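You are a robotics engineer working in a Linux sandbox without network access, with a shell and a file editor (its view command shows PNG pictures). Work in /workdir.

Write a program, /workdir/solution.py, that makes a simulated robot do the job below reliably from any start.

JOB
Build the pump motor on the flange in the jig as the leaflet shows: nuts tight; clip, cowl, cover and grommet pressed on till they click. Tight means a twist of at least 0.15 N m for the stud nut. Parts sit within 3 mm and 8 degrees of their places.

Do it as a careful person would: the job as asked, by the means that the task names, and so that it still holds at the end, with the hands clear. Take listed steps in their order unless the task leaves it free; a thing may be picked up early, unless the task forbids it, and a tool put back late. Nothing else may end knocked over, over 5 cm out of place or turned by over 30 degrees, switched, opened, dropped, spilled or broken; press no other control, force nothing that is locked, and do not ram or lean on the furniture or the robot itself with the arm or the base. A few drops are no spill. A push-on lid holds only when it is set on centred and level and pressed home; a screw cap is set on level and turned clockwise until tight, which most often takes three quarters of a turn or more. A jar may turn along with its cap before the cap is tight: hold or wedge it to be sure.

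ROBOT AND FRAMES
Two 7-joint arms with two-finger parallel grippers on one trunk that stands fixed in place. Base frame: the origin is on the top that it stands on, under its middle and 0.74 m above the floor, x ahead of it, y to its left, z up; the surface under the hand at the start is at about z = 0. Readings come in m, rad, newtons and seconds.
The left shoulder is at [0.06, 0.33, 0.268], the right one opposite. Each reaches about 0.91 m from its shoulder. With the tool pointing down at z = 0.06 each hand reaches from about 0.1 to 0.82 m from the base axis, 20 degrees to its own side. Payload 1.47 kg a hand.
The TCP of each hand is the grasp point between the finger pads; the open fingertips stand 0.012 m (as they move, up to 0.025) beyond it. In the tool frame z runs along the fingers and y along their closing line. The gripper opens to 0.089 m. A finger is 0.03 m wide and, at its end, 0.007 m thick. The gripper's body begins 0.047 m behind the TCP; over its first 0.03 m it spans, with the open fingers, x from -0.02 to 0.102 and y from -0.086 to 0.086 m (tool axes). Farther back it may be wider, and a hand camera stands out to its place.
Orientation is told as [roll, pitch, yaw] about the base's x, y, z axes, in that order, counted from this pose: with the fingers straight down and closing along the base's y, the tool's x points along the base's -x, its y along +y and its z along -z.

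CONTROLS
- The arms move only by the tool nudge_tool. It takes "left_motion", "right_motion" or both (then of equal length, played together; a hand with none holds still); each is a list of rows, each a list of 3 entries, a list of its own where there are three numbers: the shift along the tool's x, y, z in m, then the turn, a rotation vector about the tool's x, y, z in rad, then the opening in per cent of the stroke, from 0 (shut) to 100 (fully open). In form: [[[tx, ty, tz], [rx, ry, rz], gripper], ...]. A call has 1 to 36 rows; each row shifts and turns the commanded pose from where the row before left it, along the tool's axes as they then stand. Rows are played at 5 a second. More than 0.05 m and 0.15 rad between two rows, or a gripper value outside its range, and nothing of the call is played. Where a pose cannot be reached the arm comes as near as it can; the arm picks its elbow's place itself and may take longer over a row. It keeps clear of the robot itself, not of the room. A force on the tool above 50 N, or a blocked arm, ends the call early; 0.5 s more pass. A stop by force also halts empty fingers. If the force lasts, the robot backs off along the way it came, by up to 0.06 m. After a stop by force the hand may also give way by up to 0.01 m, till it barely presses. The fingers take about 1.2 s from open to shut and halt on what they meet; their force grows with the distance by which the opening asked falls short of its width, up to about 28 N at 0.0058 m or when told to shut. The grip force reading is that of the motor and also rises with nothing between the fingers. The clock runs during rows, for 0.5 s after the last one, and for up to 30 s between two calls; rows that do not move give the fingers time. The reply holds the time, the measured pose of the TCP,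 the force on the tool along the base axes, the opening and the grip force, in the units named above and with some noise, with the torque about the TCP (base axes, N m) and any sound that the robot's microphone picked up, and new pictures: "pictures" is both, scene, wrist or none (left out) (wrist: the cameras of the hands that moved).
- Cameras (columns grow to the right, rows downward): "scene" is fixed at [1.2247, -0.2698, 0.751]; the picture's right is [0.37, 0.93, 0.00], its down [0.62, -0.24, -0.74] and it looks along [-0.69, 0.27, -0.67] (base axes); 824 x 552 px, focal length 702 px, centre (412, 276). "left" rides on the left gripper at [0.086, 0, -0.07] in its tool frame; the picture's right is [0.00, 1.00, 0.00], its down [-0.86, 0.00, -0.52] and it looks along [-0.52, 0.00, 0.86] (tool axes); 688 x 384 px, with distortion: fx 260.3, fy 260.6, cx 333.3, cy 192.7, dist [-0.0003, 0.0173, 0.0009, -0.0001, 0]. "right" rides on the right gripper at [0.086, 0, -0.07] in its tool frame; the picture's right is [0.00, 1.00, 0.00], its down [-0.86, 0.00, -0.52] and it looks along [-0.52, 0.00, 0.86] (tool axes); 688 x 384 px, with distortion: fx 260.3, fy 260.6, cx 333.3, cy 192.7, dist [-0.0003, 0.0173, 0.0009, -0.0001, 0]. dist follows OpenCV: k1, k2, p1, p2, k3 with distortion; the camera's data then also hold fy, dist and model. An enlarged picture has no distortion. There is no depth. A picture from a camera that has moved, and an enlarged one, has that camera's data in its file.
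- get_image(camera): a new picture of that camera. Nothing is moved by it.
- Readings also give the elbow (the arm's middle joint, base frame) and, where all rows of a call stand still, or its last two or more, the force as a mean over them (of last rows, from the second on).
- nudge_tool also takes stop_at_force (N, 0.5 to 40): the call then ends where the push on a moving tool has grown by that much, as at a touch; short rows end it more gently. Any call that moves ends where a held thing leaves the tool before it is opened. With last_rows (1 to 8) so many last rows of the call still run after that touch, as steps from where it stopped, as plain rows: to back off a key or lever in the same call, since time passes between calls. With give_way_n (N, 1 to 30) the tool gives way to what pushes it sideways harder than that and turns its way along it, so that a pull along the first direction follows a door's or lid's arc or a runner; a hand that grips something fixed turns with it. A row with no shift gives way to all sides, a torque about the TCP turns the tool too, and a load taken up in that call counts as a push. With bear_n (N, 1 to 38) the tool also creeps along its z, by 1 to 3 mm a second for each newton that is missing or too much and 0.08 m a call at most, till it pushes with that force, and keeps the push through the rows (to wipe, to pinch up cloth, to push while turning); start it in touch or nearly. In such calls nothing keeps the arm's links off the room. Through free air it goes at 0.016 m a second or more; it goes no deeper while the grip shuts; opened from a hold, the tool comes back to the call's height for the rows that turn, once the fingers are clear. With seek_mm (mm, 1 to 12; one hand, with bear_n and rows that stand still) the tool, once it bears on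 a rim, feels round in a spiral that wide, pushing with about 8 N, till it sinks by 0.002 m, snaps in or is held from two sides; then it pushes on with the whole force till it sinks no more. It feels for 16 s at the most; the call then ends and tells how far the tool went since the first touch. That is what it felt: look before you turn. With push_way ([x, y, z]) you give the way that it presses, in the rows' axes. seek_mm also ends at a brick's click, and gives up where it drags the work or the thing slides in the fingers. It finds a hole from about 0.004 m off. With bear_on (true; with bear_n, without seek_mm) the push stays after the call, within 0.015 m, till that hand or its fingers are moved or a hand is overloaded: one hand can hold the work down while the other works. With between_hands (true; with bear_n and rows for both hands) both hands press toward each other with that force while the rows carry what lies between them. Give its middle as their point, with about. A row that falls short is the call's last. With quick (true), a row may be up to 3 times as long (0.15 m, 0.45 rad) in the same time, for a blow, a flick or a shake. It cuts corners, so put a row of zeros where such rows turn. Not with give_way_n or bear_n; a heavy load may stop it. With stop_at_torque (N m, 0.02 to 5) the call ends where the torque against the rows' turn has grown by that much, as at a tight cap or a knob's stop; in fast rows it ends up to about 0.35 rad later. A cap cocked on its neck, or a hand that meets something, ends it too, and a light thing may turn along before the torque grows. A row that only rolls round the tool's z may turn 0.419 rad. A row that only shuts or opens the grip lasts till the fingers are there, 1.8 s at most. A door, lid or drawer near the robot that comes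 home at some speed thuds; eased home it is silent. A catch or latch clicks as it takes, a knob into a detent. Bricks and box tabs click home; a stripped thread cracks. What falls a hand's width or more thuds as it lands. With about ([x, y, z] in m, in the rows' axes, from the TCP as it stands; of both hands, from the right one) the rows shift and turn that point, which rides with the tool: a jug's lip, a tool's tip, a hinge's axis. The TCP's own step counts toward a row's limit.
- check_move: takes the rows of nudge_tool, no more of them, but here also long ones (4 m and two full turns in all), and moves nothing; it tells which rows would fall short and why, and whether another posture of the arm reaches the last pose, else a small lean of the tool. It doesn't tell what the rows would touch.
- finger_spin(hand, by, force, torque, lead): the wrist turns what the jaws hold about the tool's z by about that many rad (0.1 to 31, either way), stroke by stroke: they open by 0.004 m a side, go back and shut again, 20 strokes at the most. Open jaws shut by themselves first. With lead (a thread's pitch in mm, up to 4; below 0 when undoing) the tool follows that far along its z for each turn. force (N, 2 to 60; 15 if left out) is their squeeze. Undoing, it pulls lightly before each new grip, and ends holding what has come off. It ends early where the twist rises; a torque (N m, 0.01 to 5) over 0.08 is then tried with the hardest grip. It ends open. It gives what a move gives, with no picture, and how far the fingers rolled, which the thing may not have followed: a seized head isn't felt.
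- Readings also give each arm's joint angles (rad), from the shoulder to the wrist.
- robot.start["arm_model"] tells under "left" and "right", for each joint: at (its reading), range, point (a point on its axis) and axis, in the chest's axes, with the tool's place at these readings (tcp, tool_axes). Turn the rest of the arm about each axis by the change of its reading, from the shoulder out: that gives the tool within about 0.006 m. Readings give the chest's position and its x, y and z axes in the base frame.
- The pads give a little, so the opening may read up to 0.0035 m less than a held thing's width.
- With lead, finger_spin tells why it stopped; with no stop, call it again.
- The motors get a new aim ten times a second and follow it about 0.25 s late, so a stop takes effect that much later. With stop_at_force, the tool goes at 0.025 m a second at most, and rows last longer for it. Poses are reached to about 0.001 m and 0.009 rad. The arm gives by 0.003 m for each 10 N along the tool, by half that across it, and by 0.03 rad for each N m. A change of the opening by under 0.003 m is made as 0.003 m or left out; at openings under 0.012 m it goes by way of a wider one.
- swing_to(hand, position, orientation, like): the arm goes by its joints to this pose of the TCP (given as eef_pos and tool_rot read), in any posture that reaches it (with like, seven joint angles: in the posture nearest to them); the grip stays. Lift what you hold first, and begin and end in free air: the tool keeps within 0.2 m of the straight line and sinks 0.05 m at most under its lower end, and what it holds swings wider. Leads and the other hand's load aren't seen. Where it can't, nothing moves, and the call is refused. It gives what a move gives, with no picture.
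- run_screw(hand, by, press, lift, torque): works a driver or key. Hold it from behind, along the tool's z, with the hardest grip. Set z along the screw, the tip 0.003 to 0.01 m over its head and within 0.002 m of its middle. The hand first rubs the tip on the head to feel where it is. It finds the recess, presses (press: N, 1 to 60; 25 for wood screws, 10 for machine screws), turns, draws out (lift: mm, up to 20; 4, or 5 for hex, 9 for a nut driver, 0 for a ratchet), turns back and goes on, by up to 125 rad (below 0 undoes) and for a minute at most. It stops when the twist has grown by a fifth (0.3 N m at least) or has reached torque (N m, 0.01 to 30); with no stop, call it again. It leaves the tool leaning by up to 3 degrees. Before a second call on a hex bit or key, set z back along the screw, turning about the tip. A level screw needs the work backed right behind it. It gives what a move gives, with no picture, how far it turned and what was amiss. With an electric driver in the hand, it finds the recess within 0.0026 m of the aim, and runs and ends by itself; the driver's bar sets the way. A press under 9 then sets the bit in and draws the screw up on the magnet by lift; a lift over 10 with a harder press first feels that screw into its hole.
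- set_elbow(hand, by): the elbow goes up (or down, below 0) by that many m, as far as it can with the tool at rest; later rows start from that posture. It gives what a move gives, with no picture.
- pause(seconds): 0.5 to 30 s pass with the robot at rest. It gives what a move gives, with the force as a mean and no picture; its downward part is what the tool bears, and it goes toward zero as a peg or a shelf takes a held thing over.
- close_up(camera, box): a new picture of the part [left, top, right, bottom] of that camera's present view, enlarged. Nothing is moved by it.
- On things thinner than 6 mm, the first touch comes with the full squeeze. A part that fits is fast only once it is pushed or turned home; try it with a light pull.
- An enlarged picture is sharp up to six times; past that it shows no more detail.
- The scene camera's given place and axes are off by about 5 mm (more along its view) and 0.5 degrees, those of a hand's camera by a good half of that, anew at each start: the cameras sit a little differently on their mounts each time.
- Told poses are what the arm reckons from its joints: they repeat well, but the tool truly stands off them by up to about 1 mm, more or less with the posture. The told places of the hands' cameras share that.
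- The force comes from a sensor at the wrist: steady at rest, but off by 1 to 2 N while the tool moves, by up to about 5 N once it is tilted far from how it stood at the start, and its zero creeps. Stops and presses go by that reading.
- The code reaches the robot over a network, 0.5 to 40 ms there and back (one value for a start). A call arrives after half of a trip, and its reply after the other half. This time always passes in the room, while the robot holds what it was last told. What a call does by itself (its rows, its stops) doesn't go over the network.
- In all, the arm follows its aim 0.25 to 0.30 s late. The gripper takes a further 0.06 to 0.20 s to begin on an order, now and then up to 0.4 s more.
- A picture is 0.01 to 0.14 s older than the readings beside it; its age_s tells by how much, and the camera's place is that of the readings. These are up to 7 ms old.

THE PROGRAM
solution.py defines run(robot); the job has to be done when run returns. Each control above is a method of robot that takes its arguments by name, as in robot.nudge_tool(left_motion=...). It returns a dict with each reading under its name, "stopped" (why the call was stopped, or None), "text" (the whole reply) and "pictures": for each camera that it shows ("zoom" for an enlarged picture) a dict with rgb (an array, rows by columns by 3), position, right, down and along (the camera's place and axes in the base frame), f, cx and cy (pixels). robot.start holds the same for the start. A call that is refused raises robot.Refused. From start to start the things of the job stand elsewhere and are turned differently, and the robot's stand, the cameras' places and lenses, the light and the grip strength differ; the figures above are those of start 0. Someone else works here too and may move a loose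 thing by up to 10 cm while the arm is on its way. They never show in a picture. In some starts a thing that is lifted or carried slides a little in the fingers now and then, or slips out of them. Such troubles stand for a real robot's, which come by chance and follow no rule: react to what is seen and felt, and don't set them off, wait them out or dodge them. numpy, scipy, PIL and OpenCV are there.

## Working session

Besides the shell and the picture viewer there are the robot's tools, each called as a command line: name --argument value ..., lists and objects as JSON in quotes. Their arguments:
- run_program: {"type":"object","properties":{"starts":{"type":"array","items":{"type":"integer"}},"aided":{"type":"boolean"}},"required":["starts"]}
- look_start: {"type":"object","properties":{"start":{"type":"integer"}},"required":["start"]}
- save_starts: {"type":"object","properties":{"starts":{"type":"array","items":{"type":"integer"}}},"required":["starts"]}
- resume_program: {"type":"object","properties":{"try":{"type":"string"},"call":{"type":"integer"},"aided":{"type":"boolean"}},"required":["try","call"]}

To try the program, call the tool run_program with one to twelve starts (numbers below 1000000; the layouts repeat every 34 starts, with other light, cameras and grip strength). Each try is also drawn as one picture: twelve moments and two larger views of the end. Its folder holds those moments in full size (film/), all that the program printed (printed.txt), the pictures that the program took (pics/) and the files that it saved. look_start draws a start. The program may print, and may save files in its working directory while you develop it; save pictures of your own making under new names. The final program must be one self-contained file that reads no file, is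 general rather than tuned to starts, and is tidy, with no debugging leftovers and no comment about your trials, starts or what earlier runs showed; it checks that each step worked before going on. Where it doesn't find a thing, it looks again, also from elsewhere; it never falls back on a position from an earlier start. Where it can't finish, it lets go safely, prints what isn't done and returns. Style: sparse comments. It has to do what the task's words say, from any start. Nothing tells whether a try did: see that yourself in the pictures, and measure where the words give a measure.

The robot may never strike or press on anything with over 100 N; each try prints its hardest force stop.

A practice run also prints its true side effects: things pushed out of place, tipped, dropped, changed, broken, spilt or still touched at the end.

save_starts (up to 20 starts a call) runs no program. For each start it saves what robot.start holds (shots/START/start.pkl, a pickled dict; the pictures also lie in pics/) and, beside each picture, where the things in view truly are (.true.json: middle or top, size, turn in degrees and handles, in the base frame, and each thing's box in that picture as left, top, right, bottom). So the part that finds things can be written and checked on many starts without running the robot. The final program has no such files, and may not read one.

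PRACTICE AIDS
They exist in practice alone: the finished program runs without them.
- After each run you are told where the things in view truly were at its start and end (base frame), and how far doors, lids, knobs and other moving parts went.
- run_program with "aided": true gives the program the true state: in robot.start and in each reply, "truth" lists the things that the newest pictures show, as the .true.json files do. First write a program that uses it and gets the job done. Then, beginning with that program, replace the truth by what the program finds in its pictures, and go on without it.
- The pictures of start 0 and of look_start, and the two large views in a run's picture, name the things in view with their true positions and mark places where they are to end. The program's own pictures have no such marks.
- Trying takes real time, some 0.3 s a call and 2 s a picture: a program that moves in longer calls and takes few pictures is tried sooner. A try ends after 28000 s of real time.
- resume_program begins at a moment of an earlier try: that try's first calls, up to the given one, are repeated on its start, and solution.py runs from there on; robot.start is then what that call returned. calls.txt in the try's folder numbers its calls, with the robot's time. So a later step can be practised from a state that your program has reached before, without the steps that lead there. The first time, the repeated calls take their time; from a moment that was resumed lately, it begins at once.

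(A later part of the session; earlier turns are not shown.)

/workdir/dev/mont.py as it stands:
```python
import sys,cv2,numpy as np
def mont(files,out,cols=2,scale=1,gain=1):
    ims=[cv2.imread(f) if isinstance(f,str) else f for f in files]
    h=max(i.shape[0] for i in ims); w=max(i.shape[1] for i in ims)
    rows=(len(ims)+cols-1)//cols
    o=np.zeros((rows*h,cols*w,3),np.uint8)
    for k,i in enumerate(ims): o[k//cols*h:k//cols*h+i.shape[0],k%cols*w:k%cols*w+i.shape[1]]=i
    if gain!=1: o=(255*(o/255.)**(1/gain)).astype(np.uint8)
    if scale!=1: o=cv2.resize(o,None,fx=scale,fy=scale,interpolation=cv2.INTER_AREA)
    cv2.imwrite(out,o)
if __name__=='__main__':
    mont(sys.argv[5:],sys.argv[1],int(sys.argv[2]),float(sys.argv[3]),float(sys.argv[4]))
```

```bash
cd /workdir && ls runs; ls runs/019_start4 | head -30; cat dev/x.sh dev/lg.sh dev/build.sh; W=220 dev/lg.sh 019 340
```

```text
001_start0
003_start0
004_start5
005_start4
006_start4
007_start4
008_start0
008_start8
008_start9
009_start4
010_start4
011_start4
012_start4
013_start4
014_start4
015_start4
016_start4
017_start4
018_start4
019_start4
calls.txt
film
film.png
fits.pkl
log.txt
pics
pics.pkl
printed.txt
solution.py
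state03.pkl
state04.pkl
state05.pkl
state06.pkl
state07.pkl
state08.pkl
state09.pkl
#!/bin/bash
# x.sh run state experiment.py : builds solution.py with the experiment's run()
cd /workdir; dev/build.sh >/dev/null; cp runs/$1*/state$2.pkl dev/resume.pkl
[ -n "$3" ] && cat $3 >> solution.py
python3 -m py_compile solution.py && rm -rf __pycache__
#!/bin/bash
# lg.sh run from to
awk -v a=$2 -v b=${3:-99999} '{n=substr($1,2)+0; if(n>=a&&n<=b)print}' /workdir/runs/$1*/log.txt | sed -E 's/^\[([0-9]+) [0-9]+s\] +/\1 /; s/ +/ /g; s/\[ /[/g; s/ \]/]/g; s/; the commanded pose.*//; s/stopped in row ([0-9]+) \([a-z]+ hand\): the force on the tool changed by as much as was asked/TOUCH\1/; s/ q \[[^]]*\]//' | cut -c1-${W:-230}
#!/bin/bash
cd /workdir
python3 - "$1" <<'P'
import glob,sys
final=sys.argv[1]=='final'
parts=[open(f).read().strip('\n') for f in sorted(glob.glob('src/*.py'))]
if final: parts=['\n'.join(l for l in p.split('\n') if not l.endswith('# DEV')) for p in parts]
open('solution.py','w').write('\n\n\n'.join(p for p in parts if p.strip())+'\n')
P
python3 -m py_compile solution.py && rm -rf __pycache__ && wc -l solution.py
340 r t 342.9 p [389.9 -104.6 166.9] err [-0.5 0.3 0.3] F [0. -0.2 -0.3] w 58.3/0N T [0.06 0. 0.]
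341 SEATED shield 0.63 [0.23 -0.02 96.64] 96
342 r t 343.9 p [390.1 -105.5 200.3] err [-0.3 -0.6 0.6] F [-0.1 -0.2 -0.1] w 58.3/0N T [0.06 0. 0.]
342 STATE 6 call 342
342 take nut right 7.0 0.03
343 r t 345.5 p [390.3 -105.5 200.1] err [-0.1 -0.6 0.4] F [-0.1 -0.2 -0.1] w 34.5/0N T [0.07 -0.01 0.]
344 r t 347.3 p [511.5 22.5 112.6] err [0.4 0.75 -0.1] F [0. 0.3 0.2] w 34.5/0N T [-0.01 0. 0.01]
345 r t 348.2 p [510.8 21.6 62.6] err [-0.31 -0.16 -0.11] F [-0.6 -0.1 -0.3] w 34.5/0N T [0.05 -0.08 0.01]
346 confirm nut [0.73 0.73] [509.67 20.76 -0.75] moved [-1.45 -1. -0.54]
347 r t 349.0 p [509.6 20.5 47.] err [-0.07 -0.26 0.08] F [0.2 0.2 -0.1] w 34.5/0N T [0. 0.04 0.01]
348 r t 350.1 p [509.7 20.5 33.] err [0.03 -0.26 -0.17] F [0.1 0. 0.1] w 34.5/0N T [0.04 0.02 0.]
349 r t 351.4 p [509.6 20.6 33.] err [-0.07 -0.16 -0.17] F [0.2 0.1 0.2] w 21.2/28N T [0.02 0.04 0.]
349 hold [0. 0.23 33.75] planned [0. 0. 33.92]
350 gripped nut [0.85] [-1.13 0.02 -0.07] [0. -0. 0.]
351 r t 352.8 p [509.9 21.4 45.7] err [0.23 0.64 0.53] F [0. -0.1 -0.2] w 21.2/27N T [0.05 0. 0.]
352 r t 353.5 p [509.4 20.9 55.2] err [-0.27 0.14 0.03] F [0.1 -0.3 0.] w 21.2/28N T [0.08 0.03 0.]
353 lifted nut [0.94 0.94 0.27 0.23 0.23] [0.38 -0.15 -0.14] [-0.26 -0.33 0.]
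354 r t 354.6 p [509. 20.9 82.5] err [-0.67 0.14 0.08] F [0.1 0.2 -0.3] w 21.2/28N T [0.01 0.02 0.]
354 insert nut release 108.0 camera 165.02 merit 6.6
355 r t 356.3 p [421.7 -138.7 190.8] err [0.02 -0.35 0.17] F [0. 0. 0.2] w 21.2/28N T [0.03 0.02 0.]
356 r t 357.1 p [422. -138.7 179.5] err [0.32 -0.35 0.31] F [0.1 -0.5 -0.5] w 21.2/28N T [0.12 0.03 0.]
357 jig 0.74 [-0.23 -0.01 -0.46] 0.07
358 held nut [0.91 0.92 0.27 0.27 0.2] [-0.07 -0.09 0.07] [0.11 -0.08 0.]
359 r t 358.2 p [421.6 -138. 160.1] err [0.11 0.29 0.29] F [0.3 0. -0.1] w 21.2/27N T [0.04 0.05 0.01]
360 r t 360.7 p [421.5 -138.7 146.6] err [0.01 -0.41 5.29] F [-0.2 -0.3 0.5] w 21.2/28N T [0.01 -0.03 -0.01] TOUCH10
360 lowered [46.36 -0.32 113.3]
362 r t 424.3 p [421.4 -137.8 143.8] err [-0.1 0.9 -2.8] F [0.1 -0.4 -0.1] w 32.5/0N T [0.09 0.01 0.] fingers rolled: 20.071 strokes: 7
363 r t 484.8 p [420.8 -138.3 141.5] err [-0.6 -0.5 -2.3] F [0.2 -0.1 0.] w 32.5/0N T [0.05 -0.01 -0.01] fingers rolled: 15.708 strokes: 6
364 r t 543.0 p [420.5 -138.4 141.9] err [-0.3 -0.1 0.4] F [-0.3 -0.4 -0.2] w 32.5/0N T [0.09 -0.04 0.] fingers rolled: 7.837 strokes: 7 stopped: the twist at the wrist rose to the torque asked for
365 r t 543.9 p [420.5 -138.4 141.9] err [0. 0. 0.] F [-0.4 -0.3 -0.2] w 25.2/0N T [0.08 -0.05 0.]
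366 r t 544.9 p [420.3 -138.2 157.1] err [-0.2 0.2 -0.1] F [0.1 0. -0.2] w 25.2/0N T [0.03 0.02 -0.01]
367 r t 546.0 p [420.2 -138.4 182.] err [-0.3 0. -0.2] F [-0.1 -0.3 -0.1] w 25.2/0N T [0.07 -0.01 0.]
368 r t 547.1 p [420.2 -138.4 181.9] err [-0.3 0. -0.3] F [-0.2 -0.4 -0.2] w 40.3/0N T [0.08 -0.03 0.]
369 SEATED nut 0.84 [46.05 -0.24 106.33] 108
370 r t 547.9 p [420.6 -138.2 199.9] err [0.1 0.2 -0.4] F [-0.2 -0.4 -0.3] w 40.3/0N T [0.08 -0.04 -0.01]
370 STATE 7 call 370
370 take nut right 6.37 0.03
371 l t 549.7 p [295. 377.4 369.7] err [-0.08 -0.4 -0.3] F [0. 0.2 -0.2] w 40.0/0N T [-0.01 0. 0.01]
372 r t 550.6 p [420.3 -138. 199.8] err [-0.2 0.4 -0.5] F [-0.3 -0.5 -0.3] w 34.5/0N T [0.1 -0.04 0.01]
373 r t 553.7 p [408.9 8.8 172.8] err [0.1 0.56 0.03] F [-0.2 -0.1 -0.2] w 34.5/0N T [0.05 -0.03 0.]
374 r t 554.8 p [408.8 8.4 62.7] err [-0. 0.15 -0.07] F [-0.3 -0.6 -0.4] w 34.5/0N T [0.11 -0.05 0.]
375 confirm nut [0.73 0.73] [407.57 7.03 -0.47] moved [-1.24 -1.22 -0.32]
376 r t 555.6 p [407.4 7.4 46.9] err [-0.17 0.37 -0.02] F [-0.2 0.1 -0.2] w 34.5/0N T [0.01 -0.02 0.]
377 r t 556.7 p [407.3 7.1 33.7] err [-0.27 0.07 0.25] F [0.2 -0.3 -0.1] w 34.5/0N T [0.08 0.02 0.]
378 r t 558.1 p [407.2 7. 33.4] err [-0.37 -0.03 -0.05] F [0.4 -0.4 -0.1] w 21.2/28N T [0.07 0.05 0.01]
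378 hold [0.38 0.24 33.87] planned [0. 0. 33.92]
379 gripped nut [0.92] [0.05 0.03 -0.05] [-0. -0. 0.]
380 r t 559.7 p [408.2 7.2 45.4] err [0.63 0.17 -0.05] F [0. -0.2 -0.6] w 21.2/28N T [0.06 -0.01 0.]
381 r t 560.4 p [407.6 6.9 55.3] err [0.03 -0.13 -0.15] F [-0.2 -0.1 -0.6] w 21.2/28N T [0.04 -0.02 0.]
382 lifted nut [0.9 0.91 0.27 0.25 0.19] [-0.44 -0.1 -0.08] [-0.12 -0.33 -0.]
383 r t 561.5 p [407.2 6.6 83.8] err [-0.37 -0.43 0.82] F [-0.2 -0.4 -0.6] w 21.2/28N T [0.1 -0.03 0.]
383 insert nut release 108.0 camera 165.07 merit 6.6
384 r t 564.0 p [356.6 -74. 240.5] err [-0.07 -0.28 0.63] F [-0.2 -0.4 -0.4] w 21.2/28N T [0.09 -0.03 0.]
385 r t 564.9 p [356.7 -74. 190.1] err [0.02 -0.29 0.2] F [0.1 -0.4 -0.3] w 21.2/28N T [0.08 0.01 0.]
386 r t 565.7 p [356.5 -73.8 178.8] err [-0.18 -0.1 -0.12] F [0.1 -0.1 -0.5] w 21.2/28N T [0.03 0.03 0.]
387 jig 0.89 [-1.47 -0.07 0.23] -0.21
388 held nut [0.93 0.93 0.38 0.24 0.23] [0.28 -0.36 -0.16] [0.19 0.24 -0.]
389 r t 566.8 p [354.7 -73.6 160.2] err [-0.91 0.07 0.21] F [0. -0.1 -0.6] w 21.2/28N T [0.05 0. 0.]
390 r t 569.1 p [356. -74. 149.7] err [0.38 -0.33 8.21] F [-0.4 -0.7 0.2] w 21.2/28N T [0.05 -0.08 0.] TOUCH9
390 lowered [-45.66 0.11 116.22]
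392 r t 621.4 p [352.3 -70.1 155.2] err [-3.7 3.9 5.5] F [-0.7 -0.4 -0.2] w 0.0/23N T [0.09 -0.09 0.01] fingers rolled: 13.614 strokes: 5 stopped: the grip shut on nothing
393 r t 623.5 p [352.3 -70.1 155.3] err [0. 0. 0.1] F [-0.6 -0.4 -0.2] w 0.0/23N T [0.09 -0.08 0.] fingers rolled: 0.0 strokes: 0 stopped: the jaws are shut, and hold nothing
394 r t 625.5 p [352.3 -70.1 155.3] err [0. 0. 0.] F [-0.5 -0.4 -0.2] w 0.0/23N T [0.08 -0.08 0.] fingers rolled: 0.0 strokes: 0 stopped: the jaws are shut, and hold nothing
395 r t 626.9 p [352.3 -70.1 155.2] err [0. 0. -0.1] F [-0.7 -0.4 -0.3] w 26.1/0N T [0.08 -0.09 0.01]
396 r t 627.6 p [352. -70. 160.] err [-0.3 0.1 -0.44] F [-0.2 -0.2 -0.1] w 26.1/0N T [0.05 -0.02 0.]
397 r t 628.7 p [351.9 -70.3 184.8] err [-0.4 -0.2 -0.64] F [-0.2 0.1 -0.5] w 26.1/0N T [0. -0.01 0.]
398 r t 629.9 p [351.9 -70.3 184.7] err [-0.4 -0.2 -0.74] F [-0.2 0.2 -0.5] w 40.0/0N T [0. -0.01 0.]
399 SEATED nut 0.23 [-44.85 0.38 115.53] 108
400 r t 630.7 p [351.6 -70.4 200.8] err [-0.7 -0.3 0.06] F [-0.2 -0.2 -0.1] w 40.0/0N T [0.06 -0.03 -0.01]
400 STATE 8 call 400
400 take nut right 6.28 0.03
401 r t 632.6 p [351.5 -70.3 200.5] err [-0.8 -0.2 -0.24] F [-0.3 -0.2 -0.2] w 33.9/0N T [0.06 -0.03 -0.01]
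402 r t 633.9 p [361.6 19.6 112.2] err [-0.35 0.13 -0.46] F [-0.4 -0.3 -0.3] w 33.9/0N T [0.07 -0.05 0.01]
403 r t 634.8 p [361.7 19.2 63.1] err [-0.26 -0.28 0.42] F [-0.2 -0.5 -0.4] w 33.9/0N T [0.09 -0.02 0.01]
404 confirm nut [0.69 0.69] [361.73 18.08 -0.38] moved [-0.23 -1.41 -0.14]
405 r t 635.6 p [361.6 18.1 47.1] err [-0.13 0.02 0.18] F [-0.2 -0.2 0.1] w 33.9/0N T [0.06 -0.02 0.01]
406 r t 636.7 p [361.5 17.9 33.9] err [-0.23 -0.18 0.36] F [-0.5 -0.2 -0.3] w 33.9/0N T [0.05 -0.07 0.]
407 r t 638.1 p [361.5 17.9 33.9] err [-0.23 -0.18 0.36] F [-0.6 -0.3 -0.3] w 21.5/28N T [0.06 -0.07 0.]
407 hold [0.11 0.23 34.28] planned [0. 0. 33.92]
408 gripped nut [0.83] [-0.28 -0.09 -0.06] [-0. -0. -0.]
409 r t 639.6 p [361.9 18.6 46.] err [0.17 0.52 0.46] F [-0.2 -0.2 -0.3] w 21.5/28N T [0.07 -0.02 0.]
410 r t 640.4 p [362. 18.1 55.6] err [0.27 0.02 0.06] F [-0.3 0. -0.3] w 21.5/27N T [0.04 -0.04 0.]
411 lifted nut [0.89 0.88 0.34 0.33 0.23] [0.24 -0.18 -0.23] [-0.05 0.01 -0.]
412 r t 641.5 p [361.6 18.2 83.] err [-0.13 0.12 -0.16] F [-0.3 -0.2 -0.3] w 21.5/28N T [0.07 -0.04 0.]
412 insert nut release 108.0 camera 89.82 merit 6.6
413 r t 643.1 p [420.9 -73.7 241.4] err [0.52 0.4 0.81] F [0. 0.1 -0.4] w 21.5/28N T [0.03 0.01 0.01]
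414 r t 644.0 p [420.9 -74.1 191.] err [0.52 -0.01 0.39] F [0.2 -0.2 -0.5] w 21.5/27N T [0.07 0.04 0.01]
415 r t 644.7 p [419.5 -74.1 179.3] err [-0.89 -0.02 -0.1] F [-0.1 -0.1 -0.4] w 21.5/28N T [0.04 0. 0.]
416 jig 0.73 [1.18 0.41 0.48] -0.07
417 held nut [0.92 0.91 0.3 0.29 0.26] [-0.14 -0.05 0.33] [0.06 -0.02 0.]
418 r t 645.9 p [422.3 -73.1 161.3] err [0.59 0.54 0.09] F [-0.1 -0.2 -0.2] w 21.5/28N T [0.07 0. 0.]
419 r t 648.2 p [421.5 -73.6 149.3] err [-0.21 0.04 6.59] F [-1.3 -0.3 -1.1] w 21.2/28N T [0.01 -0.09 -0.01] TOUCH9
419 lowered [-0.26 45.97 114.59]
421 r t 710.4 p [420.7 -73. 147.1] err [-0.8 0.6 -2.2] F [-0.5 0. -0.2] w 32.5/0N T [0.04 -0.07 0.] fingers rolled: 18.5 strokes: 7
422 r t 748.1 p [420.8 -73. 145.5] err [0.1 0. -1.6] F [-0.2 -0.6 0.] w 32.5/0N T [0.13 -0.02 0.01] fingers rolled: 4.695 strokes: 4 stopped: the twist at the wrist rose to the torque asked for
423 r t 749.0 p [420.8 -73. 145.5] err [0. 0. 0.] F [-0.3 -0.5 0.1] w 26.4/0N T [0.12 -0.03 0.01]
424 r t 750.0 p [420.8 -73.1 159.2] err [0. -0.1 0.] F [-0.2 -0.6 -0.3] w 26.4/0N T [0.13 -0.02 0.01]
425 r t 751.1 p [421.2 -72.6 183.6] err [0.4 0.4 -0.6] F [0. -0.8 -0.2] w 26.4/0N T [0.15 0.01 0.01]
426 r t 752.2 p [421.2 -72.6 183.5] err [0.4 0.4 -0.7] F [0. -0.8 -0.2] w 40.3/0N T [0.16 0.01 0.01]
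427 SEATED nut 0.75 [-0.3 46.01 110.79] 108
428 r t 753.0 p [420.9 -72.8 200.4] err [0.1 0.2 -0.3] F [-0.4 -0.7 0.] w 40.3/0N T [0.14 -0.05 0.]
428 STATE 9 call 428
428 take seal right 6.13 0.03
429 r t 754.9 p [420.9 -72.7 200.1] err [0.1 0.3 -0.6] F [-0.3 -0.6 -0.3] w 32.5/0N T [0.13 -0.04 0.01]
430 r t 757.9 p [475.7 -40.7 167.1] err [0.4 0.09 0.22] F [-0.5 -0.3 0.1] w 32.5/0N T [0.09 -0.07 0.01]
431 r t 758.9 p [475.2 -41.3 56.8] err [-0.1 -0.51 -0.08] F [-0.7 -0.9 -0.4] w 32.5/0N T [0.16 -0.09 0.01]
432 confirm seal [0.79 0.79] [473.9 -41.02 -0.18] moved [-1.4 -0.24 -0.11]
433 r t 759.8 p [474. -41. 41.3] err [0.1 0.02 0.35] F [-0.4 -0.5 0.] w 32.5/0N T [0.1 -0.05 0.02]
434 r t 760.9 p [473.7 -41. 26.9] err [-0.2 0.02 0.13] F [-0.3 -0.2 -0.1] w 32.5/0N T [0.06 -0.03 0.01]
435 r t 762.2 p [473.8 -41. 27.] err [-0.1 0.02 0.23] F [-0.1 -0.2 0.3] w 14.8/28N T [0.07 -0.02 0.]
435 TROUBLE not gripped
436 r t 763.6 p [473.8 -41. 27.] err [-0.1 0.02 0.23] F [-0.4 -0.3 -0.1] w 49.9/0N T [0.08 -0.04 0.01]
437 r t 765.5 p [473.7 -41.6 220.2] err [-0.2 -0.58 0.43] F [-0.3 -0.6 -0.3] w 49.9/0N T [0.14 -0.04 0.01]
438 try seal 0.76
439 confirm seal [0.84 0.84] [474.3 -40.68 0.07] moved [0.39 0.18 0.07]
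439 take seal right 6.02 0.03
440 r t 767.6 p [473.9 -41.5 219.8] err [0. -0.48 0.03] F [-0.3 -0.6 -0.3] w 31.9/0N T [0.12 -0.03 0.]
441 r t 768.8 p [474.1 -41.1 56.3] err [-0.2 -0.41 -0.72] F [0.2 -0.5 -0.2] w 31.9/0N T [0.13 0.04 0.02]
442 confirm seal [0.77 0.76] [474.24 -40.71 0.28] moved [-0.06 -0.02 0.21]
443 r t 769.6 p [474.6 -40.4 41.2] err [0.36 0.31 0.25] F [-0.1 -0.7 0.1] w 31.9/0N T [0.15 0. 0.01]
444 r t 770.7 p [474.6 -40.4 28.5] err [0.36 0.31 1.27] F [-0.1 -0.7 0.1] w 31.9/0N T [0.15 0. 0.01]
445 r t 772.1 p [474.6 -40.4 28.6] err [0.36 0.31 1.37] F [-0.1 -0.8 0.3] w 14.8/28N T [0.15 0.01 0.01]
445 TROUBLE not gripped
446 r t 773.4 p [474.6 -40.4 28.5] err [0.36 0.31 1.27] F [-0.1 -0.6 0.1] w 49.9/0N T [0.14 0. 0.01]
447 r t 775.4 p [473.8 -40.9 220.1] err [-0.44 -0.19 1.37] F [-0.1 -0.6 0.] w 49.9/0N T [0.12 0. 0.01]
448 try seal 0.76
449 confirm seal [0.83 0.83] [474.85 -40.45 0.04] moved [-0.13 0.71 0.04]
449 take seal right 6.11 0.03
450 r t 777.5 p [474.1 -40.8 219.8] err [-0.14 -0.09 1.07] F [-0.1 -0.5 0.2] w 31.9/0N T [0.11 0. 0.02]
451 r t 778.7 p [474.4 -40.4 57.1] err [-0.45 0.05 0.11] F [-0.4 -0.4 -0.4] w 31.9/0N T [0.1 -0.05 0.01]
452 confirm seal [0.78 0.78] [474.23 -41.06 -0.1] moved [-0.62 -0.61 -0.14]
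453 r t 779.5 p [473.9 -40.6 41.2] err [-0.33 0.46 0.25] F [0.2 -0.6 -0.1] w 31.9/0N T [0.13 0.03 0.01]
454 r t 780.7 p [474.3 -41.4 26.8] err [0.07 -0.34 -0.05] F [-0.1 -0.5 0.1] w 31.9/0N T [0.12 -0.01 0.01]
455 r t 782.0 p [474.3 -41.3 26.9] err [0.07 -0.24 0.05] F [-0.2 -0.3 0.5] w 14.8/28N T [0.11 -0.02 0.01]
455 TROUBLE not gripped
456 r t 783.4 p [474.3 -41.3 26.9] err [0.07 -0.24 0.05] F [-0.2 -0.5 0.] w 49.9/0N T [0.11 -0.02 0.01]
457 r t 785.3 p [474.8 -42.9 220.4] err [0.57 -1.84 0.45] F [-0.1 -0.6 -0.3] w 49.9/0N T [0.13 -0.01 0.01]
458 try seal 0.76
459 confirm seal [0.83 0.83] [474.57 -40.59 0.12] moved [-0.42 0.56 0.12]
```

View /workdir/pics/leaflet.png

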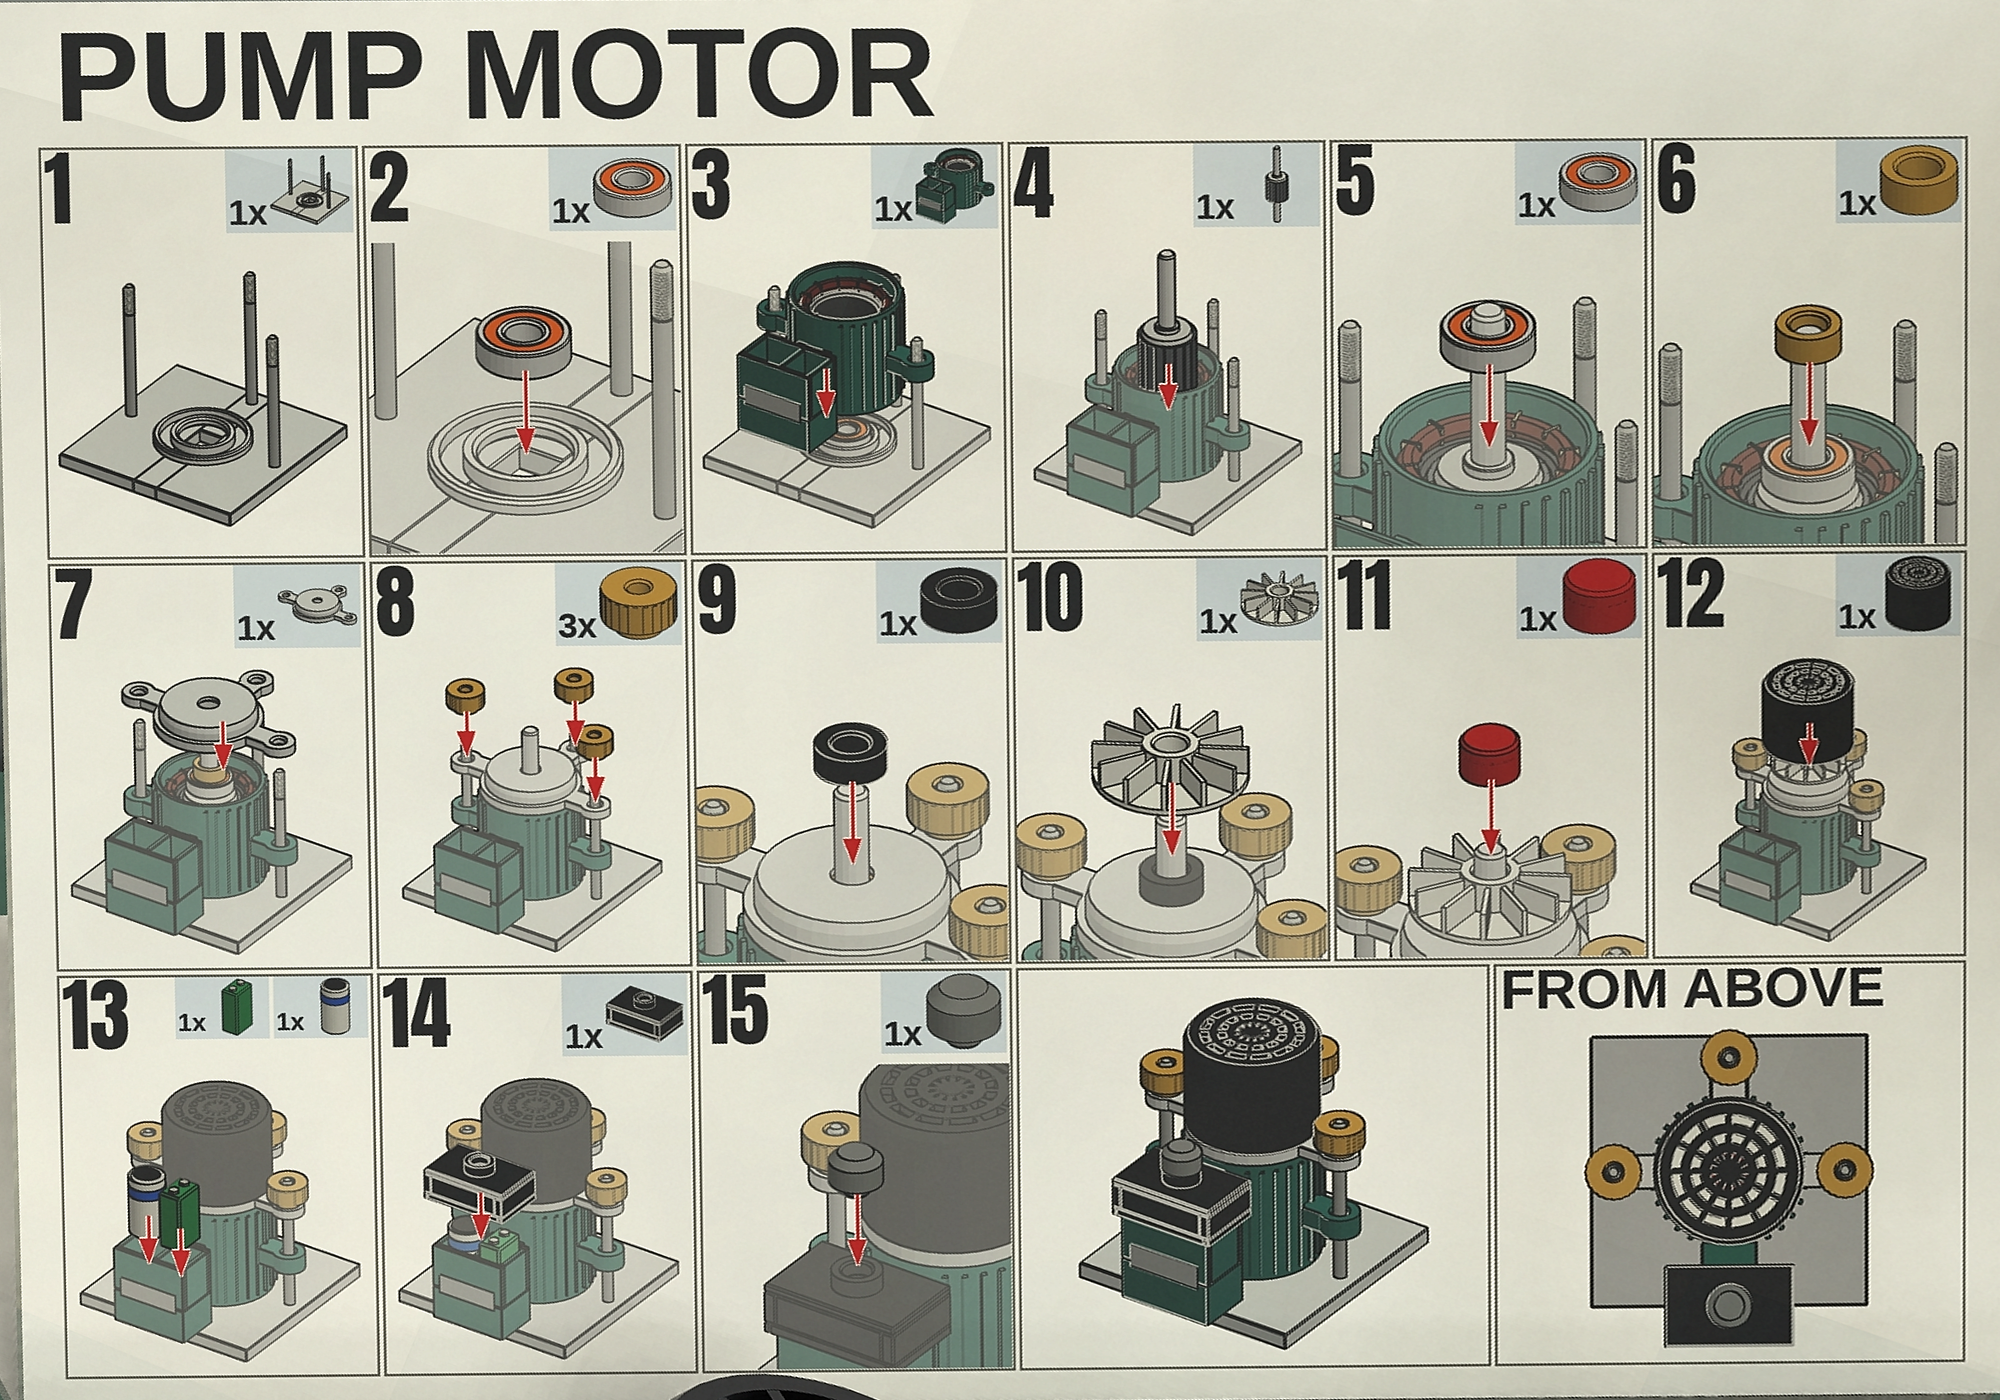

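```bash
cd /workdir && cat dev/pic.py; python3 dev/pic.py 019 341 357 361 369 387 391 399 416 427; W=220 dev/lg.sh 019 270 341 | cut -c1-200
```

```text
import sys,glob,os
sys.path.insert(0,'/workdir/dev')
from mont import mont
def table(run):
    calls=[l.split() for l in open(run+'/calls.txt')]
    nums=[int(c[0]) for c in calls if c and c[0].isdigit() and 'close_up' in c]
    if os.path.exists(run+'/pics.pkl'): nums=__import__('pickle').load(open(run+'/pics.pkl','rb'))
    files=sorted(glob.glob(run+'/pics/*_zoom.png'),key=lambda f:int(os.path.basename(f).split('_')[0]))
    return dict(zip(nums[::-1],files[::-1]))
if __name__=='__main__':
    run=glob.glob('/workdir/runs/'+sys.argv[1])[0] if '*' in sys.argv[1] else sorted(glob.glob('/workdir/runs/'+sys.argv[1]+'*'))[0]
    t=table(run); fs=[t[int(a)] for a in sys.argv[2:]]
    n=len(fs); cols=1 if n==1 else 2 if n<=6 else 3 if n<=12 else 4
    mont(fs,'/workdir/pics/m.png',cols,1 if cols<=2 else 0.75 if cols==3 else 0.55,1.3)
270 r t 275.5 p [389.3 -105.7 151.6] err [-0.7 -0.2 0.1] F [1.6 0.8 0.8] w 53.9/27N T [0.09 -0.02 -0.11]
270 lowered [-0.09 0.14 116.9]
271 r t 276.4 p [389.1 -106.1 153.3] err [-1.25 -0.08 -0.3] F [0. 0.3 -1.] w 53.9/28N T [-0.02 0. 0.01]
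272 r t 277.7 p [390. -105.9 152.3] err [-0.32 -0.07 21.6] F [-0.4 -0.2 0.7] w 53.9/27N T [0.01 -0.08 -0.01] TOUCH4
273 r t 278.4 p [389.8 -105.9 152.1] err [1.12 0.99 3.8] F [0.4 1.2 6.] w 53.9/27N T [-0.03 -0.09 -0.09]
274 r t 279.2 p [390. -105.8 151.9] err [2.31 1.52 7.3] F [0.6 0.8 10.4] w 53.9/28N T [-0.04 -0.07 -0.18]
275 r t 280.0 p [390.2 -105.5 151.4] err [2.85 2.03 8.72] F [0.5 2. 11.2] w 53.9/27N T [0.04 -0.14 -0.26]
276 r t 280.8 p [390.3 -105.2 151.1] err [3.21 1.95 9.76] F [-0.6 -1.6 15.8] w 53.9/28N T [-0.04 -0.08 -0.2]
277 r t 281.7 p [390. -105.4 151.5] err [-0.3 -0.2 0.4] F [0.9 -0.4 1.3] w 53.9/27N T [0.03 -0.11 -0.08]
277 lowered [0.04 0.65 116.8]
278 r t 282.7 p [390.4 -105.7 153.] err [-0.78 0.32 -0.5] F [-0.3 0.1 -1.] w 53.9/27N T [0. -0.03 0.]
279 r t 284.1 p [390.7 -105. 151.] err [-0.45 0.83 20.3] F [-0.9 0.2 0.3] w 53.9/27N T [-0.02 -0.04 -0.01] TOUCH5
280 r t 284.8 p [390.6 -105.1 151.] err [1.43 0.73 4.05] F [-0.3 1. 6.] w 53.9/28N T [0.01 0.04 -0.03]
281 r t 285.6 p [390.5 -104.8 150.8] err [2.61 1.54 7.7] F [-0.8 0.8 12.2] w 53.9/28N T [-0.05 0.02 -0.08]
282 r t 286.3 p [390.4 -104.8 150.8] err [3.11 1.53 8.85] F [-0.7 1.5 13.7] w 53.9/28N T [-0.02 0.03 -0.11]
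283 r t 287.3 p [390.3 -105.2 151.1] err [-0.1 -0.4 0.3] F [0.2 1.7 0.6] w 53.9/28N T [0.01 -0.01 -0.05]
283 lowered [0.33 1.13 116.4]
284 r t 288.2 p [391.5 -106.7 153.1] err [-0.08 -1.47 -0.] F [-0.4 0.5 -1.1] w 53.9/28N T [-0.03 -0.02 0.01]
285 r t 289.6 p [391.9 -105.5 151.3] err [0.34 -0.45 20.6] F [-0.8 0.6 0.5] w 53.9/27N T [-0.03 -0.04 -0.03] TOUCH4
286 r t 290.3 p [391.4 -105.7 151.3] err [1. 0.46 4.] F [0.1 2. 4.] w 53.9/27N T [-0.01 -0.05 -0.04]
287 r t 291.0 p [391.5 -105.2 151.3] err [2.23 1.05 7.67] F [-0.9 0.3 10.6] w 53.9/28N T [-0.07 -0.02 -0.06]
288 r t 291.8 p [391.4 -105.2 151.3] err [3.07 1.43 9.8] F [-1.6 0.1 14.5] w 53.9/28N T [-0.04 0.03 -0.06]
289 r t 292.7 p [390.5 -106.4 151.6] err [-0.9 -1.2 0.3] F [-0.4 0.9 -0.7] w 53.9/27N T [0.02 0.04 0.]
289 lowered [1.1 0.55 116.9]
290 r t 293.7 p [390.8 -106.2 153.2] err [-0.71 -1.26 -0.4] F [0.2 0.4 -1.1] w 53.9/27N T [-0.03 0.04 0.]
291 r t 295.1 p [390.8 -105.3 151.2] err [-0.69 -0.55 20.5] F [-0.5 1.6 0.1] w 53.9/28N T [0.02 0.04 -0.01] TOUCH5
292 r t 295.9 p [390.8 -105.3 151.1] err [1.37 0.25 3.71] F [-0.2 0.6 4.8] w 53.9/27N T [0.01 0.02 -0.04]
293 r t 296.6 p [390.7 -104.8 150.9] err [2.51 1.42 7.39] F [-1.3 -0.3 11.1] w 53.9/28N T [0.01 0. -0.1]
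294 r t 297.3 p [390.7 -104.8 150.9] err [3.51 1.99 9.39] F [-2.4 -0.5 14.8] w 53.9/28N T [0. 0.03 -0.12]
295 r t 298.3 p [390.8 -105.1 151.1] err [0.1 -0.3 0.2] F [-0.1 0.5 0.5] w 53.9/27N T [0.02 -0.02 -0.04]
295 lowered [0.54 1.48 116.4]
296 r t 299.2 p [391.9 -105.3 153.2] err [0.12 -0.65 0.1] F [0. -0.1 -1.2] w 53.9/28N T [0.04 0.04 0.01]
297 r t 300.6 p [392.2 -105. 151.1] err [0.44 -0.53 20.4] F [-0.7 -0.1 0.1] w 53.9/28N T [-0.03 -0.02 0.] TOUCH4
298 r t 301.3 p [391.8 -105. 151.1] err [1.05 0.96 4.07] F [-0.3 1. 5.7] w 53.9/28N T [-0.03 -0.01 0.01]
299 r t 302.0 p [391.6 -105. 151.2] err [2.14 1.47 8.03] F [0.3 1. 10.2] w 53.9/27N T [-0.04 -0.01 -0.01]
300 r t 302.8 p [391.6 -104.8 151.] err [2.66 1.82 9.9] F [-1.1 -0.2 13.9] w 53.9/28N T [-0.05 0.04 -0.01]
301 r t 303.7 p [391.4 -105. 151.1] err [-0.2 -0.2 0.1] F [-1.1 -0.2 0.6] w 53.9/28N T [-0.07 -0.07 -0.02]
301 lowered [1.04 2.32 116.4]
302 r t 304.7 p [391. -105.2 152.6] err [-0.66 -0.56 -0.5] F [-0.5 0.4 -1.4] w 53.9/27N T [-0.03 -0.05 0.01]
303 r t 305.9 p [391.7 -105. 151.2] err [0.06 -0.54 20.5] F [-0.8 -0.9 0.5] w 53.9/27N T [0.06 -0.07 -0.01] TOUCH4
304 r t 306.7 p [391.5 -105. 151.] err [1.28 1.29 3.97] F [-0.4 0.6 5.5] w 53.9/28N T [-0.01 -0.15 -0.06]
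305 r t 307.4 p [391.4 -105. 150.9] err [2.51 1.95 7.79] F [0. 0.1 10.4] w 53.9/28N T [0. -0.08 -0.06]
306 r t 308.2 p [391.4 -105. 150.9] err [3.1 2.45 9.91] F [-1.6 0.2 15.8] w 53.9/28N T [0.02 -0.02 -0.1]
307 r t 309.1 p [391.2 -105.2 151.1] err [-0.2 -0.2 0.2] F [-0.2 -1. 0.8] w 53.9/28N T [0.05 -0.08 -0.03]
307 lowered [0.75 1.89 116.4]
308 r t 310.1 p [391.8 -104.6 152.9] err [-0.15 0.35 -0.2] F [-0.4 -0.1 -1.4] w 53.9/27N T [0.03 -0.02 0.]
309 r t 311.4 p [391.7 -104.7 151.1] err [-0.23 0.06 20.4] F [-0.5 -0.7 0.1] w 53.9/27N T [0.06 0.02 0.] TOUCH4
310 r t 312.1 p [391.5 -104.9 150.9] err [1.16 1.01 3.9] F [0. 0.7 5.5] w 53.9/27N T [0.01 0. 0.]
311 r t 312.9 p [391.5 -104.8 150.9] err [2.33 1.75 7.74] F [-1.3 1.1 10.8] w 53.9/27N T [0.02 0.08 -0.06]
312 r t 313.6 p [391.4 -104.7 150.8] err [3.29 1.87 9.64] F [-1.5 -0.8 14.3] w 53.9/27N T [0.04 0.03 -0.06]
313 r t 314.5 p [391.5 -104.9 150.9] err [0.1 -0.2 0.1] F [0.4 0. 0.2] w 53.6/28N T [0.02 0.03 0.01]
313 lowered [1.01 2.34 116.2]
314 r t 315.5 p [392.1 -105.1 153.] err [-0.28 -0.18 0.1] F [-0.2 -0.3 -1.1] w 53.6/28N T [0.04 0.01 0.01]
315 r t 316.8 p [392.1 -104.8 151.2] err [-0.26 -0.07 20.5] F [-0.9 0. 0.5] w 53.6/27N T [-0.04 -0.01 0.] TOUCH4
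316 r t 317.7 p [392. -104.9 151.1] err [1.43 0.82 3.98] F [-0.4 0.9 6.2] w 53.6/27N T [-0.03 -0.1 0.]
317 r t 318.5 p [392. -104.9 151.1] err [2.76 1.36 7.87] F [-1.4 -1.6 11.7] w 53.6/27N T [-0.07 -0.07 0.03]
318 r t 319.2 p [391.9 -104.9 151.] err [3.59 2.4 9.6] F [-0.7 1.3 14.1] w 53.6/28N T [-0.03 0.05 -0.06]
319 r t 320.2 p [391.8 -105. 151.1] err [-0.1 -0.1 0.1] F [-0.5 0.2 0.9] w 53.6/28N T [0. 0.02 -0.01]
319 lowered [1.17 2.26 116.4]
320 r t 321.1 p [392.5 -104.7 153.1] err [-0.06 0.01 -0.] F [-0.9 -0.6 -0.8] w 53.6/28N T [0.02 -0.01 0.01]
321 r t 322.3 p [392.4 -104.8 151.1] err [-0.13 -0.27 20.4] F [-1.1 -0.4 0.3] w 53.6/27N T [-0.01 -0.04 0.] TOUCH4
322 r t 323.1 p [392.2 -105. 150.8] err [1.41 0.87 3.86] F [-2.6 -1.9 7.5] w 53.6/27N T [-0.05 -0.15 -0.02]
323 r t 323.8 p [392.1 -105.1 150.8] err [3.47 2.42 8.3] F [-0.4 1.7 12.] w 53.6/28N T [-0.02 0.02 -0.05]
324 r t 324.6 p [392.1 -105. 150.8] err [3.95 2.16 9.39] F [-1.4 1. 14.1] w 53.6/28N T [-0.02 0.01 -0.06]
325 r t 325.5 p [392.1 -105.1 150.8] err [0. -0.1 0.] F [-0.9 -0.3 0.9] w 53.6/27N T [-0.01 -0.05 0.02]
325 lowered [1.31 2.45 116.1]
326 r t 326.4 p [392.9 -104.8 152.8] err [0.33 -0.09 0.] F [-0.2 -0.1 -0.9] w 53.6/28N T [0.03 0.01 0.01]
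328 r t 327.9 p [392.9 -104.8 152.7] err [0.33 -0.09 -0.1] F [-0.1 0. 0.] w 58.3/0N T [0.03 -0.01 0.01]
329 r t 328.9 p [392.6 -105. 169.3] err [0.03 -0.29 0.74] F [-0.3 0. -0.5] w 58.3/0N T [0.03 -0.04 0.]
330 r t 330.2 p [392.6 -105. 169.2] err [0.03 -0.29 0.64] F [-0.3 0. -0.5] w 20.3/0N T [0.03 -0.04 0.]
331 r t 331.0 p [392.7 -104.7 166.1] err [-0.18 0.38 -0.09] F [0.1 -0.3 -0.1] w 20.3/0N T [0.07 0.02 0.01]
332 r t 334.1 p [393.2 -104.6 145.4] err [0.32 0.48 16.31] F [-0.2 -0.1 1.2] w 20.3/0N T [0.02 0.03 0.01] TOUCH13
333 r t 334.9 p [392.6 -104.7 144.8] err [0.79 0.66 3.35] F [-1. -0.9 6.5] w 20.3/1N T [-0.06 0.12 0.01]
334 r t 335.6 p [392. -104.8 144.5] err [1.9 1.64 7.25] F [-1.5 -0.8 12.] w 20.3/1N T [-0.1 0.19 0.]
335 r t 336.3 p [391.4 -104.8 142.9] err [3.23 2.69 9.92] F [0.6 0.5 16.2] w 20.9/2N T [-0.09 0.08 0.01]
336 r t 337.6 p [390.8 -104.9 140.5] err [3.68 3.09 11.26] F [-1.1 -0.8 19.7] w 22.0/2N T [0.01 0.07 0.01]
337 r t 339.2 p [390.4 -105.2 140.3] err [4.72 3.62 14.25] F [-2.1 -0.8 24.2] w 22.9/3N T [-0.03 0.11 -0.02]
338 r t 340.4 p [390.4 -104.9 141.6] err [0. 0.3 1.3] F [0. -0.2 2.7] w 20.0/0N T [0.01 0.06 0.01] stopped in row 2 (right hand): the held thing left the tool
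338 pressed shield [100.31 95.21] 0
339 r t 341.5 p [389.9 -104.5 166.9] err [-0.5 0.4 0.3] F [0. -0.1 -0.4] w 20.3/0N T [0.05 0.01 0.]
340 r t 342.9 p [389.9 -104.6 166.9] err [-0.5 0.3 0.3] F [0. -0.2 -0.3] w 58.3/0N T [0.06 0. 0.]
341 SEATED shield 0.63 [0.23 -0.02 96.64] 96
```

View /workdir/pics/m.png

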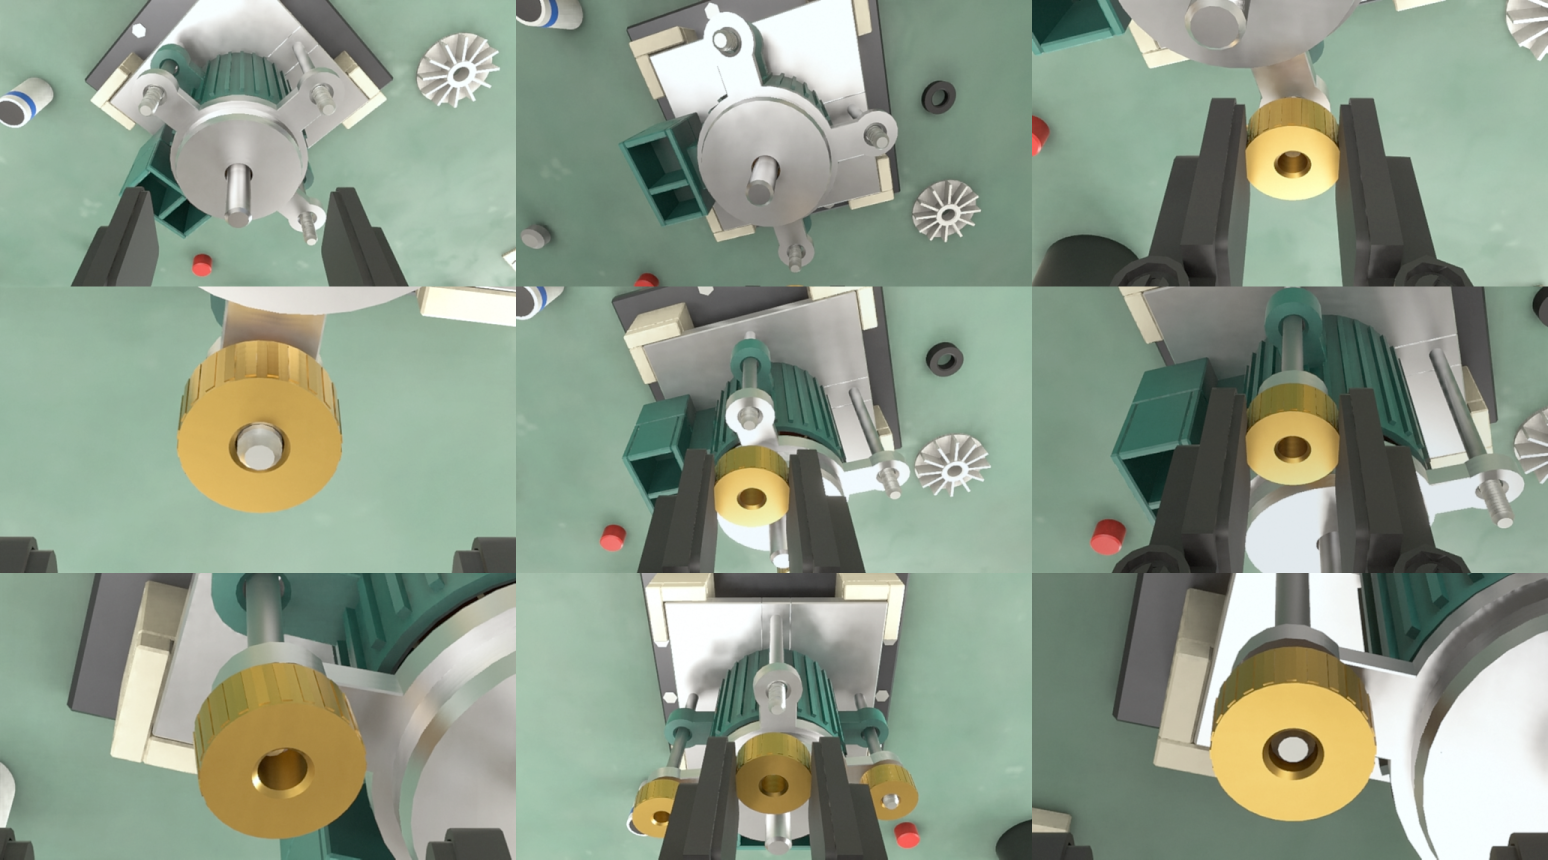

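```bash
cd /workdir && ls -l --time-style=full-iso runs/008_start*/{log.txt,solution.py,film.png} | cut -c30-; for r in runs/008_start*; do tail -1 $r/log.txt | cut -c1-60; done; grep -n "spin" runs/019_start4/calls.txt | head -3; W=200 dev/lg.sh 019 1 269 | grep -v "^[0-9]* [rl] t" | tail -42
```

```text
967 1970-01-01 00:00:00.000000000 +0000 runs/008_start0/film.png
346 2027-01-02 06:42:57.698065823 +0000 runs/008_start0/solution.py
699 1970-01-01 00:00:00.000000000 +0000 runs/008_start8/film.png
346 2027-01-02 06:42:57.877713982 +0000 runs/008_start8/solution.py
374 1970-01-01 00:00:00.000000000 +0000 runs/008_start9/film.png
346 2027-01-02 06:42:57.704581693 +0000 runs/008_start9/solution.py
362:362 424.3 s finger_spin
363:363 484.8 s finger_spin
364:364 543.0 s finger_spin
174 STATE 3 call 174
174 take bearing right 7.0 0.03
180 confirm bearing [0.51 0.51] [131.12 92.15 0.09] moved [0.15 -1.25 0.1]
183 hold [0.43 0.4 27.71] planned [0. 0. 27.81]
184 gripped bearing [0.86] [-0.39 -0.05 -0.05] [-0. -0. 0.]
187 lifted bearing [0.83 0.83 0.27 0.17 0.17] [0.01 -0.23 -0.35] [-0.05 0.09 -0.]
188 insert bearing release 101.0 camera -14.89 merit 3.39
192 jig 0.77 [-0.98 -0.71 0.35] -0.06
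193 mate rotor 0.75 [0.33 0.03 12.84 0.63 -0.04 144.84] -0.0
194 held bearing [0.89 0.89 0.29 0.19 0.17] [0.09 0.08 -0.23] [0.25 -0.08 -0.]
196 lowered [0.32 -0.14 100.42]
207 pressed bearing [95.91 95.71] 0
210 SEATED bearing 0.94 [0.37 0.21 96.24] 94
211 STATE 4 call 211
211 take spacer right 7.0 0.03
214 confirm spacer [0.71 0.71] [160.91 137.49 0.5] moved [-1.81 -1.61 0.49]
217 hold [0.15 0.27 28.1] planned [0. 0. 26.96]
218 gripped spacer [0.69] [-0.46 0.12 -0.04] [-0. -0. 0.]
221 lifted spacer [0.85 0.81 0.28 0.31 0.21] [0.53 -0.15 -0.56] [0.2 -0.05 -0.]
222 insert spacer release 103.0 camera -59.97 merit 5.86
226 jig 0.73 [0.12 0.21 0.26] 0.02
227 mate rotor 0.85 [0.2 -0.1 12.82 0.64 -0.48 144.82] -0.0
228 held spacer [0.89 0.86 0.39 0.38 0.27] [-0.12 -0.1 0.01] [-0.04 0.22 0.]
230 lowered [0.92 -0.04 104.41]
241 pressed spacer [103.74 103.04] 0
244 SEATED spacer 0.98 [0.55 -0.09 104.44] 102
245 STATE 5 call 245
245 take shield right 7.0 0.03
249 confirm shield [0.74 0.74] [474.13 -222.01 -0.12] moved [-0.3 0.22 -0.07]
252 hold [0.31 0.87 35.11] planned [0. 0. 34.66]
253 gripped shield [0.64] [-1.38 -0.51 -0.06] [0. -0. -0.16]
256 lifted shield [0.76 0.77 0.22 0.26 0.18] [-0.07 0.03 -0.28] [0.15 -0.18 0.07]
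257 insert shield release 96.0 camera 134.6 merit 6.6
262 jig 0.8 [0.28 0.03 -0.12] -0.05
263 mate rotor 0.0 [0.2 -0.1 12.82 0.64 -0.48 144.82] -0.0
264 held shield [0.68 0.66 0.19 0.26 0.2] [0.48 0. -0.22] [-0.19 -0.24 -0.03]ls: cannot access 'runs/008_start*/log.txt': No such file or directory
tail: cannot open 'runs/008_start0/log.txt' for reading: No such file or directory
tail: cannot open 'runs/008_start8/log.txt' for reading: No such file or directory
tail: cannot open 'runs/008_start9/log.txt' for reading: No such file or directory
```

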